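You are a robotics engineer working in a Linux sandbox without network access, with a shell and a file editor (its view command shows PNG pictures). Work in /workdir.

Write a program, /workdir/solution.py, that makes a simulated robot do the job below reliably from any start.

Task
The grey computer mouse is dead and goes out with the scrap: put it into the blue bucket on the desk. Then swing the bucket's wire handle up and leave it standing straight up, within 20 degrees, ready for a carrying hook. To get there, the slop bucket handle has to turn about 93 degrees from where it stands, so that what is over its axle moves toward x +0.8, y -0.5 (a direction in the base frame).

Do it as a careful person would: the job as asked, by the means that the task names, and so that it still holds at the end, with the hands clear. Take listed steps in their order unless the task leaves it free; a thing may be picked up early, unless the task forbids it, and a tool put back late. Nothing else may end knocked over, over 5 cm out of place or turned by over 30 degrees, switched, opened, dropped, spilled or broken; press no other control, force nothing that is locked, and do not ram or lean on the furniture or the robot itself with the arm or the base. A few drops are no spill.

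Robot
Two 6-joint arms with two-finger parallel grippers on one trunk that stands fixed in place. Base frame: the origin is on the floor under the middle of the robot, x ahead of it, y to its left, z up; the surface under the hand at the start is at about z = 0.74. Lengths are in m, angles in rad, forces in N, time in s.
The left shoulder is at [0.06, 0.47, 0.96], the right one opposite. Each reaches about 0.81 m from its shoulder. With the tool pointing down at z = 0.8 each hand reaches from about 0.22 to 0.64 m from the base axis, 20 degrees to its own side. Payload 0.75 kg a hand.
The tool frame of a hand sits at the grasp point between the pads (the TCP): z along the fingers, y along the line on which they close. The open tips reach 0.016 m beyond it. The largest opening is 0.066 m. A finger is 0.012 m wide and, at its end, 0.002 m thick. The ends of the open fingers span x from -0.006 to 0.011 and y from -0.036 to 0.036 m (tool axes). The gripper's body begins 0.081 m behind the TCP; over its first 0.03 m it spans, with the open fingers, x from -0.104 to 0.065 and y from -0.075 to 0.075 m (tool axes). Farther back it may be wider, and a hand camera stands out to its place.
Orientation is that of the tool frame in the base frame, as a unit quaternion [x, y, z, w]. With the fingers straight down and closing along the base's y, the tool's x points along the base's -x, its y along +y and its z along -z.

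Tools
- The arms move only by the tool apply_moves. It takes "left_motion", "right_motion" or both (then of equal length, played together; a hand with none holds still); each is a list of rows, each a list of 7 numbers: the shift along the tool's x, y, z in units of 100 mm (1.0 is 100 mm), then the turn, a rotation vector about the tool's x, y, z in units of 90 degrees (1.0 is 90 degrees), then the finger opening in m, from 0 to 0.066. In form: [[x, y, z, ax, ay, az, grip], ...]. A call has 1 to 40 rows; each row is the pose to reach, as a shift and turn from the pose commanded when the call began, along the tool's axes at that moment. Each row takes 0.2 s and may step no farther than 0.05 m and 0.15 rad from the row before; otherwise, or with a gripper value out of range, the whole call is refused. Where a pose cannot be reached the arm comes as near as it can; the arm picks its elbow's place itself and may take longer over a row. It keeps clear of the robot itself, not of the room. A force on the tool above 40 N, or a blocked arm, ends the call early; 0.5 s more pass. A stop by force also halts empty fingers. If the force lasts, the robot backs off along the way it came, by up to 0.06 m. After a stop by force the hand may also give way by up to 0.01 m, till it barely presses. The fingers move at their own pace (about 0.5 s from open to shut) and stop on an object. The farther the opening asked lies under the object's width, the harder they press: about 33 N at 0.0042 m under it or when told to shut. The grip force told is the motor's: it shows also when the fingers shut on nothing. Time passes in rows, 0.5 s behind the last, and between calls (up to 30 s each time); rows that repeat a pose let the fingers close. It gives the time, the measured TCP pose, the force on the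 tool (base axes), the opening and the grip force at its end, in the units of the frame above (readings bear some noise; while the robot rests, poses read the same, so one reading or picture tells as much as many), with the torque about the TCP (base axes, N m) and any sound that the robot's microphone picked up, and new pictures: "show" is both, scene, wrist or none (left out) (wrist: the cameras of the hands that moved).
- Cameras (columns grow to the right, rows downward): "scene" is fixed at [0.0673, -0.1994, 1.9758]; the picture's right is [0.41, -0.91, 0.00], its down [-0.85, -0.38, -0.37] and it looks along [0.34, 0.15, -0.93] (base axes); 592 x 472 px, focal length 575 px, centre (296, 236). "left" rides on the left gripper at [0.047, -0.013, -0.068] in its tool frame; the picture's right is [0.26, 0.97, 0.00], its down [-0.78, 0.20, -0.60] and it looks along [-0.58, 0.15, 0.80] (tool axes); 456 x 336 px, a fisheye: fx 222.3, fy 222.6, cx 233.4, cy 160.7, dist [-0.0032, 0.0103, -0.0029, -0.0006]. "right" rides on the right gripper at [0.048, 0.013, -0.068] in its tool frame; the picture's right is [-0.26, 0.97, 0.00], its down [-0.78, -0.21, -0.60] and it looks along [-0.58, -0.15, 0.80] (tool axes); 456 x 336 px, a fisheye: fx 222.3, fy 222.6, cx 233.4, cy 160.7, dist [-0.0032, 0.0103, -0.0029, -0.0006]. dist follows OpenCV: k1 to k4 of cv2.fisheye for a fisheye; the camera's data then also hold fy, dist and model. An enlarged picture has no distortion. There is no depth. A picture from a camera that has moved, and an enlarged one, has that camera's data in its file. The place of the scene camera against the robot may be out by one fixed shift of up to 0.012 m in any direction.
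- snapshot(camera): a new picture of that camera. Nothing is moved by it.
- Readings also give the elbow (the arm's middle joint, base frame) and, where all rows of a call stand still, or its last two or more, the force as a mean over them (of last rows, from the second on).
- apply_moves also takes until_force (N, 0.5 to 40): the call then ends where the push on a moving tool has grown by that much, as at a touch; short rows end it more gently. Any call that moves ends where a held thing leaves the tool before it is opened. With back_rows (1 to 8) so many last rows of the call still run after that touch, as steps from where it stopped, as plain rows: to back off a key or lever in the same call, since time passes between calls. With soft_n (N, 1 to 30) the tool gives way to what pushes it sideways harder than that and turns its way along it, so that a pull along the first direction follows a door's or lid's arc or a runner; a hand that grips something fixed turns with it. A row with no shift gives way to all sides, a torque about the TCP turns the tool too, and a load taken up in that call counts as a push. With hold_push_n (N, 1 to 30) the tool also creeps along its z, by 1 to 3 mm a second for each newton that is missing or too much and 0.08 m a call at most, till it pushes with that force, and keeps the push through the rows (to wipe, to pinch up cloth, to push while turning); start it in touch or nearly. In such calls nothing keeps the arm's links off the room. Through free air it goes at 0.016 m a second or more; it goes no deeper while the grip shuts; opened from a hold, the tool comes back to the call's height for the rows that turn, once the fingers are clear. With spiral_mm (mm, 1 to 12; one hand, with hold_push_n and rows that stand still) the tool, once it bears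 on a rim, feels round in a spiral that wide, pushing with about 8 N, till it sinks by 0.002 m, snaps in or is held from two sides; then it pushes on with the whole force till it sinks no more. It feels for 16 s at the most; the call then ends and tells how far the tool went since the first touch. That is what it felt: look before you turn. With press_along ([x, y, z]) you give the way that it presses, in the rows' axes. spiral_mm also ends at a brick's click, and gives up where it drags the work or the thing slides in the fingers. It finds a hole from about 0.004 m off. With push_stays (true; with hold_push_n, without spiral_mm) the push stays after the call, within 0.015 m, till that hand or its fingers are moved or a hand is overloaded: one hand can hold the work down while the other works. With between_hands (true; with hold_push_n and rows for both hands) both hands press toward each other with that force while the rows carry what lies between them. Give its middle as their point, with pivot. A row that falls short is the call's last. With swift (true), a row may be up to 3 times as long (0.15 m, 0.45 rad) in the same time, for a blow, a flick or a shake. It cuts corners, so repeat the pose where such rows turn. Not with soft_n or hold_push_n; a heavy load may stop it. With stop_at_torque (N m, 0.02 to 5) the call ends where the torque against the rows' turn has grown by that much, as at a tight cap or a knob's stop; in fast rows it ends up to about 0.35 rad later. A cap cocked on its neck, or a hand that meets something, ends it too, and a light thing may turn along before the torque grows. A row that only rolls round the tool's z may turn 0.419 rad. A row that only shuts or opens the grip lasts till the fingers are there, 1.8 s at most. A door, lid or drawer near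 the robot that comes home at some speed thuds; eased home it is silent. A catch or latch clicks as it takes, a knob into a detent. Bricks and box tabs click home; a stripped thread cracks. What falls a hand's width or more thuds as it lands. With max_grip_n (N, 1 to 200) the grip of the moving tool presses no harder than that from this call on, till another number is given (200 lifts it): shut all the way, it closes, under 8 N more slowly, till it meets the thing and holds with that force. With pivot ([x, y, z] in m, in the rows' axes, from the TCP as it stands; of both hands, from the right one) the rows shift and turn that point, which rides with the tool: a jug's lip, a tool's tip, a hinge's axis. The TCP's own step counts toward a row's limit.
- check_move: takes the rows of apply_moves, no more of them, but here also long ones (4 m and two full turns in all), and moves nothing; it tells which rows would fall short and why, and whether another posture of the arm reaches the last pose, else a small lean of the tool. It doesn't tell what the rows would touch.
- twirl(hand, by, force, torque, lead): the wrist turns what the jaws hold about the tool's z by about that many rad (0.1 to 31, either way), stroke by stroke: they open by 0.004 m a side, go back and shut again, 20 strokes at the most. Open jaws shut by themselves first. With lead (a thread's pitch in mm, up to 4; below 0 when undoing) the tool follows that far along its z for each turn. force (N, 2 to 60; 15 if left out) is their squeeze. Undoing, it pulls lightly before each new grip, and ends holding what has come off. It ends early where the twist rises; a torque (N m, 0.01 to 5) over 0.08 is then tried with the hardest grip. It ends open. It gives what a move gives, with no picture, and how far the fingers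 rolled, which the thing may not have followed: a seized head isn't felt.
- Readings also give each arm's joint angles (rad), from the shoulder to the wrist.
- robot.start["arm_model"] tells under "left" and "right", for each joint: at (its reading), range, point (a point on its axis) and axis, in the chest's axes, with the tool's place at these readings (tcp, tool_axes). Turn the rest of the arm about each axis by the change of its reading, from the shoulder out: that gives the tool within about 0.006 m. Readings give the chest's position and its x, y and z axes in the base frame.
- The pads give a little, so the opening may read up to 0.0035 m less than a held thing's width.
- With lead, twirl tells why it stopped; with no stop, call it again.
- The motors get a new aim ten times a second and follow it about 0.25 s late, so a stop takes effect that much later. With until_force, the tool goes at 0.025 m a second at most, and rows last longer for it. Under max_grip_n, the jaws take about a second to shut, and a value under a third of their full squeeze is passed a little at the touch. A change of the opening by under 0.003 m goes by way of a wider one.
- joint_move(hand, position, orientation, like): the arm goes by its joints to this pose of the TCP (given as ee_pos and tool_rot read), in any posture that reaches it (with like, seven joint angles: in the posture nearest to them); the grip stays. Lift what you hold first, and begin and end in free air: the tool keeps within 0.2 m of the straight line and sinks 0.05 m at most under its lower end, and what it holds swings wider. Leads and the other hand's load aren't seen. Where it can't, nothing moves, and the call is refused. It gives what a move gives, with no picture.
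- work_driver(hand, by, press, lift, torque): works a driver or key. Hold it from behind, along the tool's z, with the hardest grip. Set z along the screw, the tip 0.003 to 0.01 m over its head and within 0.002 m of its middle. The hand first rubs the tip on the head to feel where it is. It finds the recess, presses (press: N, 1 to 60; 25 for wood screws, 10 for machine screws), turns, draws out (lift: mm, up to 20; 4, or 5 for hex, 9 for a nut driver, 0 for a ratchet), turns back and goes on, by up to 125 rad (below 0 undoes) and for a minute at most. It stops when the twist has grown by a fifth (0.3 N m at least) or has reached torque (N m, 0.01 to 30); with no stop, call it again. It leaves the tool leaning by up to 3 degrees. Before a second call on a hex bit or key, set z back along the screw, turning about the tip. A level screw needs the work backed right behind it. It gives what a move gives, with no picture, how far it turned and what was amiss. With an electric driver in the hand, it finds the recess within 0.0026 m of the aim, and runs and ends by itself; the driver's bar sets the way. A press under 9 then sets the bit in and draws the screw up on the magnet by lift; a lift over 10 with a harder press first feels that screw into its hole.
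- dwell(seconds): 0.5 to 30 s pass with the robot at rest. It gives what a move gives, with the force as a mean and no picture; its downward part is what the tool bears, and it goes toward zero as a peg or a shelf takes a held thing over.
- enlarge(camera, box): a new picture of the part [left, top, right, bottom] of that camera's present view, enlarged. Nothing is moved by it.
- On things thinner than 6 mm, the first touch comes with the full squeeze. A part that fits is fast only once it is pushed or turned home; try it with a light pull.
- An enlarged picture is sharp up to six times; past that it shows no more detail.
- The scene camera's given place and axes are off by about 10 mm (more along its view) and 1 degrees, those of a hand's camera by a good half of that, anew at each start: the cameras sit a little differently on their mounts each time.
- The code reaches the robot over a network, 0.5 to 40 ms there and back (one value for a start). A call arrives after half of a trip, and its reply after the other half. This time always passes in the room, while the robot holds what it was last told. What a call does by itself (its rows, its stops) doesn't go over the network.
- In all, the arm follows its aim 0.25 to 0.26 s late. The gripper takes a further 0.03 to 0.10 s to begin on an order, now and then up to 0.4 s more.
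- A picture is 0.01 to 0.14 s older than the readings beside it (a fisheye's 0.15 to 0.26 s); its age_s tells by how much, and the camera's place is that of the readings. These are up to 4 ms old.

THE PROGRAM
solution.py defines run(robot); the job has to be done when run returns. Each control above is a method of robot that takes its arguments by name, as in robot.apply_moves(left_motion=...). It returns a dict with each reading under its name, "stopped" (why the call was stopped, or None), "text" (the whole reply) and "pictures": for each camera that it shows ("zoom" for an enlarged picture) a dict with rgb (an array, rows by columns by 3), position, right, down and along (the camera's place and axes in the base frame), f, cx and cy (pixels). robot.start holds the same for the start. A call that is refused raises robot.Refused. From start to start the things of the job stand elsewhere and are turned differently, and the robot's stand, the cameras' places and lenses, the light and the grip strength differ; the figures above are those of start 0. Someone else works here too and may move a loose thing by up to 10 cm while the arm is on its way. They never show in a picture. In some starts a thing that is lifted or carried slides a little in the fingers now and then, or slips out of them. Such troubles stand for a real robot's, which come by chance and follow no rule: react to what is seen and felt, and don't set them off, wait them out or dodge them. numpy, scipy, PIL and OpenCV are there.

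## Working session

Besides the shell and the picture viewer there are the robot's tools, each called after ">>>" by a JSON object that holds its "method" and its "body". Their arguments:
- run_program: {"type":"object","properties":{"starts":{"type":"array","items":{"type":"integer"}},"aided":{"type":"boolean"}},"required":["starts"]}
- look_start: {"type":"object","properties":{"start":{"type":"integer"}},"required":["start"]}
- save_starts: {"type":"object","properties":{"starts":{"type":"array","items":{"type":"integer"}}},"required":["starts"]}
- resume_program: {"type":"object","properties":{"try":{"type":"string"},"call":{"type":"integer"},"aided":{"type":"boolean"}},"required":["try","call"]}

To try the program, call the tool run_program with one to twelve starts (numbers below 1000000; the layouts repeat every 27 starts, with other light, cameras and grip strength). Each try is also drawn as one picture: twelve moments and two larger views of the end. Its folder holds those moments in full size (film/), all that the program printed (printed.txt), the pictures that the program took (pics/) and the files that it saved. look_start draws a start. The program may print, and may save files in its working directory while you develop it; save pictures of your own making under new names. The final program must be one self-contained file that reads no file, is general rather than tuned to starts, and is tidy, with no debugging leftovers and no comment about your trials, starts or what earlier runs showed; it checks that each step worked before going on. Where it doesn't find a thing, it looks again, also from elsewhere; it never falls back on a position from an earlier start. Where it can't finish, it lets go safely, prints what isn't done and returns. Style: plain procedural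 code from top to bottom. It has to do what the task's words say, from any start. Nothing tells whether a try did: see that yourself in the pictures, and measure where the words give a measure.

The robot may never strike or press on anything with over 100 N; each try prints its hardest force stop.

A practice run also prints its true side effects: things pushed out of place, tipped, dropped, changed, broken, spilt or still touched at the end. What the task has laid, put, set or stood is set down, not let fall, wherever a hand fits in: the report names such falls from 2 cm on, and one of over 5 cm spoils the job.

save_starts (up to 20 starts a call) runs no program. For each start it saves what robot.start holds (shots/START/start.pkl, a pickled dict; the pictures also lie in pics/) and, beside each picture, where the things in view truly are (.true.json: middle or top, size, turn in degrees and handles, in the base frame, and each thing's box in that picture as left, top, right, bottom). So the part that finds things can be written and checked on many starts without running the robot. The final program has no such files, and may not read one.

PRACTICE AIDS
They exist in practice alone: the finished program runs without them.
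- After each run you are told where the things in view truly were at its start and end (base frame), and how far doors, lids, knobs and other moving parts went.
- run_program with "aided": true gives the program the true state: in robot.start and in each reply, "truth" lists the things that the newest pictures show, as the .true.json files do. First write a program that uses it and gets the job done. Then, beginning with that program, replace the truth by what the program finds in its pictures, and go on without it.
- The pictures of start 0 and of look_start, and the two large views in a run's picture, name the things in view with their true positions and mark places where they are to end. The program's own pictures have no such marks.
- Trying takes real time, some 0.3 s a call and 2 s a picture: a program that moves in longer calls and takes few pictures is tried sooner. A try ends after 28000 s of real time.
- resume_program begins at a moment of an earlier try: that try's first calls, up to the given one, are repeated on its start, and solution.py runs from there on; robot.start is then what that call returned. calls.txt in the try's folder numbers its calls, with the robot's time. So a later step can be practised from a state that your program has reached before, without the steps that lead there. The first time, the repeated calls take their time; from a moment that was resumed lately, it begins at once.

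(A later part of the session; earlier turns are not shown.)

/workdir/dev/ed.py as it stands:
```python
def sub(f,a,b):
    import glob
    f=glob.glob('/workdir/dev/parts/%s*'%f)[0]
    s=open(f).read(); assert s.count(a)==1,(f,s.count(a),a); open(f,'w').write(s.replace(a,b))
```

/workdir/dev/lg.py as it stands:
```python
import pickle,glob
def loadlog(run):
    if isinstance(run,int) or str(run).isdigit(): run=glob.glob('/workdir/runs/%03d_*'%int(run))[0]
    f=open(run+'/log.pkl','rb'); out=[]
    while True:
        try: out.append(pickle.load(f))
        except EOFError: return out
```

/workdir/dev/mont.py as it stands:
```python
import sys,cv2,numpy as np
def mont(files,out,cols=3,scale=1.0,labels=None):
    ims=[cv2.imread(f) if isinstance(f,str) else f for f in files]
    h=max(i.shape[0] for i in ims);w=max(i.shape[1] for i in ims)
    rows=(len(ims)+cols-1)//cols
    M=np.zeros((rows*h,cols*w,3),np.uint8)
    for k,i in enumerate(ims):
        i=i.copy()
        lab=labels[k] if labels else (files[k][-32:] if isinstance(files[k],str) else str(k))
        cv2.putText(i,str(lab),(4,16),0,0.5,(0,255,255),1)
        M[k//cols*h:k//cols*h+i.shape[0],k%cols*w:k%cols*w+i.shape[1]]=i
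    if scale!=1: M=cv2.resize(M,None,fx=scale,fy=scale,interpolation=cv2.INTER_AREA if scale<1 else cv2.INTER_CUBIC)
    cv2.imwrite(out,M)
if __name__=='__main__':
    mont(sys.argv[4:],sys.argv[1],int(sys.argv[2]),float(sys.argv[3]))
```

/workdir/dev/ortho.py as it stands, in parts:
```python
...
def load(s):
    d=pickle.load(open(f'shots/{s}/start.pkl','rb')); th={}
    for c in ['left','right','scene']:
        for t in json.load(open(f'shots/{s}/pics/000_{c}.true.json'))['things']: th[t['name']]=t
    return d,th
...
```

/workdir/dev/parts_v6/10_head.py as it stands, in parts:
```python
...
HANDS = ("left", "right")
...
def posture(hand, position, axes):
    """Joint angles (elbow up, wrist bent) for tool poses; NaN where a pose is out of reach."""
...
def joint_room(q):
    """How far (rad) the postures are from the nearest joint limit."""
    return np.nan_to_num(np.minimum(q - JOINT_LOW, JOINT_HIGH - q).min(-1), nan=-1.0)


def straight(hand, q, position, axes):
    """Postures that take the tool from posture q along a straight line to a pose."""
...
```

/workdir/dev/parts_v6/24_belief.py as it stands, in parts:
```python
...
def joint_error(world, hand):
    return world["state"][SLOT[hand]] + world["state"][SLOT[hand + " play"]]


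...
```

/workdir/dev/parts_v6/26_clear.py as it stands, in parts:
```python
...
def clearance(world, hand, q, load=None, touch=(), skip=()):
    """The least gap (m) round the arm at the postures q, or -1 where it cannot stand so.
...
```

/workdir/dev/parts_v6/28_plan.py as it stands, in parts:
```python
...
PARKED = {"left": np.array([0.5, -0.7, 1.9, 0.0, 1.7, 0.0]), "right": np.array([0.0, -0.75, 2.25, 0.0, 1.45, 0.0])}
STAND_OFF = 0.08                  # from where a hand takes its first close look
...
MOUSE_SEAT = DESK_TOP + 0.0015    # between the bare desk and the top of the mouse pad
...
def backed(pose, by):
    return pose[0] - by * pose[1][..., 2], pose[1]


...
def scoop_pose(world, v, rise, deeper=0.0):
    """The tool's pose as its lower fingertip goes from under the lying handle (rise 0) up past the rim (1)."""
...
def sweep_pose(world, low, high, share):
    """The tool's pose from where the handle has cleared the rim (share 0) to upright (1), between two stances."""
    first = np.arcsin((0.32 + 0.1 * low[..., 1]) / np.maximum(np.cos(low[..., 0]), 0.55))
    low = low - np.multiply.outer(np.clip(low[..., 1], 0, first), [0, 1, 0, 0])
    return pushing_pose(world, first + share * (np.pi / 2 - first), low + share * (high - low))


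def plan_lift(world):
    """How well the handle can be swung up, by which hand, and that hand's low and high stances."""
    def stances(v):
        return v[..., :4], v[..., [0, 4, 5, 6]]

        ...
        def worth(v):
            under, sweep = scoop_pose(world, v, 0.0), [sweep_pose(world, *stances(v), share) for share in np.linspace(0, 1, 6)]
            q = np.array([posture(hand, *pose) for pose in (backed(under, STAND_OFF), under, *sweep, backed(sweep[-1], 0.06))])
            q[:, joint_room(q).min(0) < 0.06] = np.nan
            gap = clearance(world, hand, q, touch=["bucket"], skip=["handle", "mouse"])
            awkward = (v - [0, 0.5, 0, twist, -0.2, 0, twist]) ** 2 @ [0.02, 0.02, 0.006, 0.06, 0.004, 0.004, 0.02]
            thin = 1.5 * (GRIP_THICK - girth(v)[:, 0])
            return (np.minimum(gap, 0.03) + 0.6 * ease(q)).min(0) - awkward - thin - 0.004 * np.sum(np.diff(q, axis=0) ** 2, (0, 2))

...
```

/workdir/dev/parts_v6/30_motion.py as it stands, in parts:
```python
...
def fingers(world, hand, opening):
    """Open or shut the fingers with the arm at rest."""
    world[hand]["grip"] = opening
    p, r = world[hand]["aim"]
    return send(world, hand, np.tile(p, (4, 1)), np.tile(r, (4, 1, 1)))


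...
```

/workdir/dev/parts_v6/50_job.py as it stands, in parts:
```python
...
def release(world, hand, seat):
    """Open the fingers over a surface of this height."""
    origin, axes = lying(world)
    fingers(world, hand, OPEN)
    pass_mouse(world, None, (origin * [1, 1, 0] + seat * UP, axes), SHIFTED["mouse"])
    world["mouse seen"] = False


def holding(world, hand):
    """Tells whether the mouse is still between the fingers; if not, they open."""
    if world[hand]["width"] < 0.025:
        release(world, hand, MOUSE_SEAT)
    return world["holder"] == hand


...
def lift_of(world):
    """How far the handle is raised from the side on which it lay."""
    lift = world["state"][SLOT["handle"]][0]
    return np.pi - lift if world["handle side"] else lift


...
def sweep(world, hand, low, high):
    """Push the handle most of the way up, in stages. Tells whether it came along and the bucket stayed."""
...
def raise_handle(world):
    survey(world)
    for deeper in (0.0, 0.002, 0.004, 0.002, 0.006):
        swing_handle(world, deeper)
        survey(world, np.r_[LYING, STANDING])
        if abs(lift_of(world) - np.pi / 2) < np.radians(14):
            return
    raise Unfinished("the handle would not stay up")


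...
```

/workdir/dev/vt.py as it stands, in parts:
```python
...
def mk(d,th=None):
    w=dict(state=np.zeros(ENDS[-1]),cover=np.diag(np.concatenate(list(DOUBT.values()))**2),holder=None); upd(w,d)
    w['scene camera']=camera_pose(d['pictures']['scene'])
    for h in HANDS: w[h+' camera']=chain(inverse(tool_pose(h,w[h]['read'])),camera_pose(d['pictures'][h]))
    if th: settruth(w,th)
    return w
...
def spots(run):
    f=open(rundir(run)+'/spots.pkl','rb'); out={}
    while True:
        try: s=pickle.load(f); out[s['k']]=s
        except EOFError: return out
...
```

```bash
cd /workdir && cat dev/t11.py; cat > dev/t15.py <<'EOF'
exec(open('dev/vt.py').read())
import copy
S=spots('28.224')
for k0,k1 in ((32,41),(44,50)):
    w=copy.deepcopy(S[k0]['world']); w['left']['read']=PARKED['left'].copy(); w['right']['read']=PARKED['right'].copy()
    best,hand,low,high=plan_lift(w); print(best,hand,np.degrees(low),np.degrees(high))
    ps=[scoop_pose(w,low,r) for r in (0,0.5,0.8,1)]+[sweep_pose(w,low,high,s) for s in np.linspace(0,0.8,8)]
    for p in ps: q=posture(hand,*p)-joint_error(w,hand); print(q.round(2),joint_room(q).round(2))
EOF
python3 dev/t15.py
```

```text
# offline: plans with the bucket displaced by the other person: t11.py SEED N
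exec(open('dev/vt.py').read())
np.set_printoptions(precision=3); rng=np.random.default_rng(int(sys.argv[1])); k=0
while k<int(sys.argv[2]):
    s=int(rng.integers(27)); d,th=load(s); w=mk(d,th); w['handle side']=0
    for h in HANDS: w[h]['read']=PARKED[h]
    sh=rng.uniform(.05,.1)*heading(rng.uniform(-np.pi,np.pi)); sh[2]=rng.uniform(-.25,.25)
    w['state'][SLOT['bucket']]+=sh; c=frame(w,'bucket')[0]
    if desk_under(w,c)<.09 or min(furniture_distance(w,c+ring(r,r,z)).min() for r,z in((.105,.75),(.115,.83),(.15,.99)))<=0: continue
    k+=1
    hand,tilt,side,place=plan_pick(w); r1=pinch_room(w,hand,tilt,side); p2=None
    if place: pass_mouse(w,None,place,DOUBT['mouse']); hand,tilt,side,p2=plan_pick(w)
    r2=pinch_room(w,hand,tilt,side); b,lh,lo,hi=plan_lift(w)
    m=lying(w); p,a=chain(m,hold(tilt,side)); w[hand]['read']=posture(hand,p,a); pass_mouse(w,hand,m,DOUBT['mouse'])
    gs=[plan_entry(w,hand,bt)[0] for bt in(-PRESS,.01,.025)]
    bad=min(r1,r2)<0 or p2 is not None or gs[0]<0 or b<-.02
    print('BAD' if bad else 'ok',s,c[:2],'d %.2f'%np.linalg.norm((c-SHOULDER[hand])[:2]),'dir',int(np.degrees(wrap(w['state'][SLOT['bucket']][2]))),hand[0],'room %.3f %.3f'%(r1,r2),p2 is None,'entry',np.array(gs),'lift %.3f'%b,lh[0],int(np.degrees(lo[0])),flush=True)
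-0.020272482098169783 right [-63.5983   3.7863 -37.1819 183.2365] [-63.5983 -14.4977 -27.7663 182.84  ]
[0.82 0.94 0.91 2.03 0.43 2.5 ] 0.29
[0.82 0.9  0.89 1.91 0.4  2.63] 0.3
[0.83 0.89 0.86 1.83 0.39 2.72] 0.29
[0.83 0.89 0.82 1.75 0.37 2.81] 0.24
[0.87 0.94 0.85 2.23 0.49 1.76] 0.28
[0.86 0.94 0.86 2.21 0.54 1.69] 0.28
[0.86 0.94 0.86 2.17 0.58 1.63] 0.29
[0.86 0.93 0.86 2.13 0.63 1.58] 0.29
[0.85 0.93 0.86 2.08 0.67 1.53] 0.29
[0.85 0.93 0.85 2.03 0.7  1.49] 0.29
[0.85 0.93 0.85 1.96 0.73 1.45] 0.29
[0.84 0.92 0.85 1.9  0.76 1.41] 0.3
-0.011798201722861626 right [-56.3165   6.9535 -35.2167 179.232 ] [-56.3165  -9.7686 -19.7026 178.3866]
[0.78 0.94 0.88 1.79 0.5  2.75] 0.29
[0.78 0.91 0.85 1.69 0.49 2.87] 0.18
[0.78 0.89 0.82 1.61 0.48 2.96] 0.09
[0.79 0.9  0.78 1.54 0.48 3.04] 0.02
[0.84 0.89 0.85 1.91 0.47 2.11] 0.33
[0.84 0.88 0.85 1.86 0.5  2.07] 0.34
[0.84 0.86 0.85 1.8  0.52 2.03] 0.36
[0.85 0.85 0.85 1.73 0.54 2.  ] 0.37
[0.85 0.84 0.86 1.66 0.56 1.97] 0.38
[0.86 0.82 0.86 1.58 0.57 1.95] 0.4
[0.87 0.81 0.87 1.5  0.57 1.93] 0.41
[0.88 0.79 0.87 1.42 0.58 1.91] 0.43
```

```bash
cd /workdir && cat > dev/t16.py <<'EOF'
exec(open('dev/vt.py').read())
for s in range(27):
    d,th=load(s); w=mk(d,th); w['handle side']=0
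    for h in HANDS: w[h]['read']=PARKED[h]
    b,h,lo,hi=plan_lift(w)
    q=posture(h,*scoop_pose(w,lo,0.0))[None]
    for p in [scoop_pose(w,lo,r) for r in (0.8,1)]+[sweep_pose(w,lo,hi,x) for x in np.linspace(0,1,8)]: q=np.vstack([q,straight(h,q[-1],*p)])
    print(s,'%.3f'%b,h[0],np.degrees(lo).round().astype(int),'room %.2f'%joint_room(q).min(),'gap %.3f'%clearance(w,h,q,touch=['bucket'],skip=['handle','mouse']).min())
EOF
export OMP_NUM_THREADS=1 OPENBLAS_NUM_THREADS=1; python3 dev/t16.py > /tmp/a.txt &
sleep 8; python3 - <<'EOF'
exec(open('dev/ed.py').read())
sub('28', """            under, sweep = scoop_pose(world, v, 0.0), [sweep_pose(world, *stances(v), share) for share in np.linspace(0, 1, 6)]
            q = np.array([posture(hand, *pose) for pose in (backed(under, STAND_OFF), under, *sweep, backed(sweep[-1], 0.06))])
""", """            poses = [scoop_pose(world, v, rise) for rise in (0.0, 1.0)]
            poses += [sweep_pose(world, *stances(v), share) for share in np.linspace(0, 1, 6)]
            q = np.array([posture(hand, *pose) for pose in (backed(poses[0], STAND_OFF), *poses, backed(poses[-1], 0.06))])
""")
sub('50', """    if world[hand]["width"] < 0.025:
        release(world, hand, MOUSE_SEAT)
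""", """    if world[hand]["width"] < 0.025:
        print("The mouse has slipped from the fingers.")
        release(world, hand, MOUSE_SEAT)
""")
sub('50', """        if abs(lift_of(world) - np.pi / 2) < np.radians(14):
            return
""", """        if abs(lift_of(world) - np.pi / 2) < np.radians(14):
            return
        print("The handle is not up yet.")
""")
EOF
python3 dev/t16.py > /tmp/b.txt; wait; paste /tmp/a.txt /tmp/b.txt
```

```text
0 0.025 l [ 7 36 13  0] room 0.76 gap 0.062	0 0.025 l [ 5 38 12 -1] room 0.70 gap 0.060
1 0.017 r [-13  33   0  -4] room 0.33 gap 0.063	1 0.017 r [-13  31  -7  -4] room 0.33 gap 0.060
2 0.026 l [  0  31 -10 180] room 0.82 gap 0.057	2 0.026 l [  3  34  -9 180] room 0.85 gap 0.061
3 0.026 l [12 28  6 -3] room 0.29 gap 0.030	3 0.025 l [12 25  9 -1] room 0.30 gap 0.036
4 0.026 l [ 1 35 11 -1] room 0.87 gap 0.063	4 0.026 l [ 1 32 10 -1] room 0.87 gap 0.067
5 0.027 l [  3  32  -6 179] room 0.74 gap 0.063	5 0.027 l [  3  30  -9 180] room 0.78 gap 0.060
6 0.024 r [-13  27  -7   1] room 0.50 gap 0.065	6 0.024 r [-13  31  -9   1] room 0.53 gap 0.059
7 0.011 l [13 44 57 -6] room 0.45 gap 0.022	7 0.011 l [13 43 56 -7] room 0.60 gap 0.022
8 -0.023 l [64 34 53 -4] room 0.26 gap 0.024	8 -0.024 l [64 43 53 -2] room 0.26 gap 0.025
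9 0.024 l [ -6  36 -42 179] room 0.41 gap 0.043	9 0.025 l [-11  34 -36 180] room 0.37 gap 0.053
10 0.027 l [  5  31  -3 180] room 0.54 gap 0.063	10 0.027 l [  3  32  -2 180] room 0.54 gap 0.061
11 0.027 l [-7 31  0  0] room 0.65 gap 0.066	11 0.027 l [-6 31  1  0] room 0.64 gap 0.065
12 0.027 l [  5  30   8 182] room 0.40 gap 0.051	12 0.027 l [  4  31   9 181] room 0.40 gap 0.051
13 0.026 l [11 30 21  0] room 0.26 gap 0.030	13 0.026 l [12 28 17 -3] room 0.30 gap 0.030
14 0.005 l [-26  46 -48 184] room 0.39 gap 0.031	14 0.005 l [-28  48 -45 183] room 0.37 gap 0.032
15 0.026 l [ 3 33 10 -1] room 0.85 gap 0.065	15 0.026 l [ 4 34  9 -1] room 0.83 gap 0.065
16 0.020 r [-13  23 -35   1] room 0.42 gap 0.041	16 0.019 r [-13  24 -37   2] room 0.43 gap 0.039
17 0.027 l [-6 33 -1  0] room 0.66 gap 0.063	17 0.027 l [-6 29  0  1] room 0.62 gap 0.067
18 0.024 l [-11  38 -36 183] room 0.36 gap 0.048	18 0.024 l [-13  35 -37 183] room 0.34 gap 0.052
19 0.026 l [ -1  34 -11 181] room 0.84 gap 0.065	19 0.026 l [ -2  34 -10 180] room 0.86 gap 0.065
20 0.025 l [ -9  35 -38 178] room 0.33 gap 0.049	20 0.024 l [ -9  35 -38 180] room 0.37 gap 0.050
21 0.024 l [ 7 44  4 -1] room 0.30 gap 0.053	21 0.024 l [  2  49   2 180] room 0.30 gap 0.044
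22 0.023 l [12 39 39  3] room 0.32 gap 0.030	22 0.023 l [12 38 38  2] room 0.30 gap 0.030
23 0.024 l [ -3  47  -2 180] room 0.30 gap 0.050	23 0.024 l [ 0 47 -4 -1] room 0.30 gap 0.046
24 0.027 l [-12  32 -10   1] room 0.42 gap 0.057	24 0.027 l [-11  34 -11   1] room 0.44 gap 0.055
25 0.027 l [-4 30  5 -1] room 0.60 gap 0.069	25 0.026 l [-7 33  8 -1] room 0.60 gap 0.066
26 -0.000 l [45 27 46 -3] room 0.34 gap 0.030	26 -0.001 l [45 27 46 -3] room 0.34 gap 0.030
```

```bash
cd /workdir && cp -r dev/parts dev/parts_v7 && cat dev/parts/*.py > solution.py && python3 - <<'EOF'
import ast,re
src=open('solution.py').read().rstrip()+'\n'; open('solution.py','w').write(src)
tree=ast.parse(src)
names=[n.name for n in tree.body if isinstance(n,(ast.FunctionDef,ast.ClassDef))]
for n in tree.body:
    if isinstance(n,ast.Assign): names+=[x.id for t in n.targets for x in ast.walk(t) if isinstance(x,ast.Name)]
loads=[x.id for x in ast.walk(tree) if isinstance(x,ast.Name) and isinstance(x.ctx,ast.Load)]
print('unused globals',[n for n in names if n not in loads]); print('dupes',{n for n in names if names.count(n)>1})
for f in ast.walk(tree):
    if isinstance(f,ast.FunctionDef):
        l={x.id for x in ast.walk(f) if isinstance(x,ast.Name) and isinstance(x.ctx,ast.Load)}
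        st={x.id for x in ast.walk(f) if isinstance(x,ast.Name) and isinstance(x.ctx,ast.Store)}|{a.arg for a in f.args.args}
        if st-l-{'_'}: print(f.name,st-l-{'_'})
import builtins, importlib, solution
allst={x.id for x in ast.walk(tree) if isinstance(x,ast.Name) and isinstance(x.ctx,ast.Store)}|{a.arg for a in ast.walk(tree) if isinstance(a,ast.arg)}|{f.name for f in ast.walk(tree) if isinstance(f,ast.FunctionDef)}
print('undefined',{n for n in loads if n not in allst and not hasattr(solution,n) and not hasattr(builtins,n)})
print(len(src.splitlines()),max(map(len,src.splitlines())))
EOF
grep -n -i "truth\|open(\|pickle\|dbg\|spy\|trial run\|start [0-9]\|print(" solution.py
```

```text
unused globals []
dupes set()
desk_distance {'world'}
undefined {'trouble'}
1668 152
1393:        print("The mouse has slipped from the fingers.")
1628:        print("The handle is not up yet.")
1653:        print(f"The arms are not parked ({trouble}).")
1666:        print(f"Not done: {' and '.join(to_do)} ({trouble}).")
1668:    print("The mouse lies in the bucket and the handle stands upright.")
```

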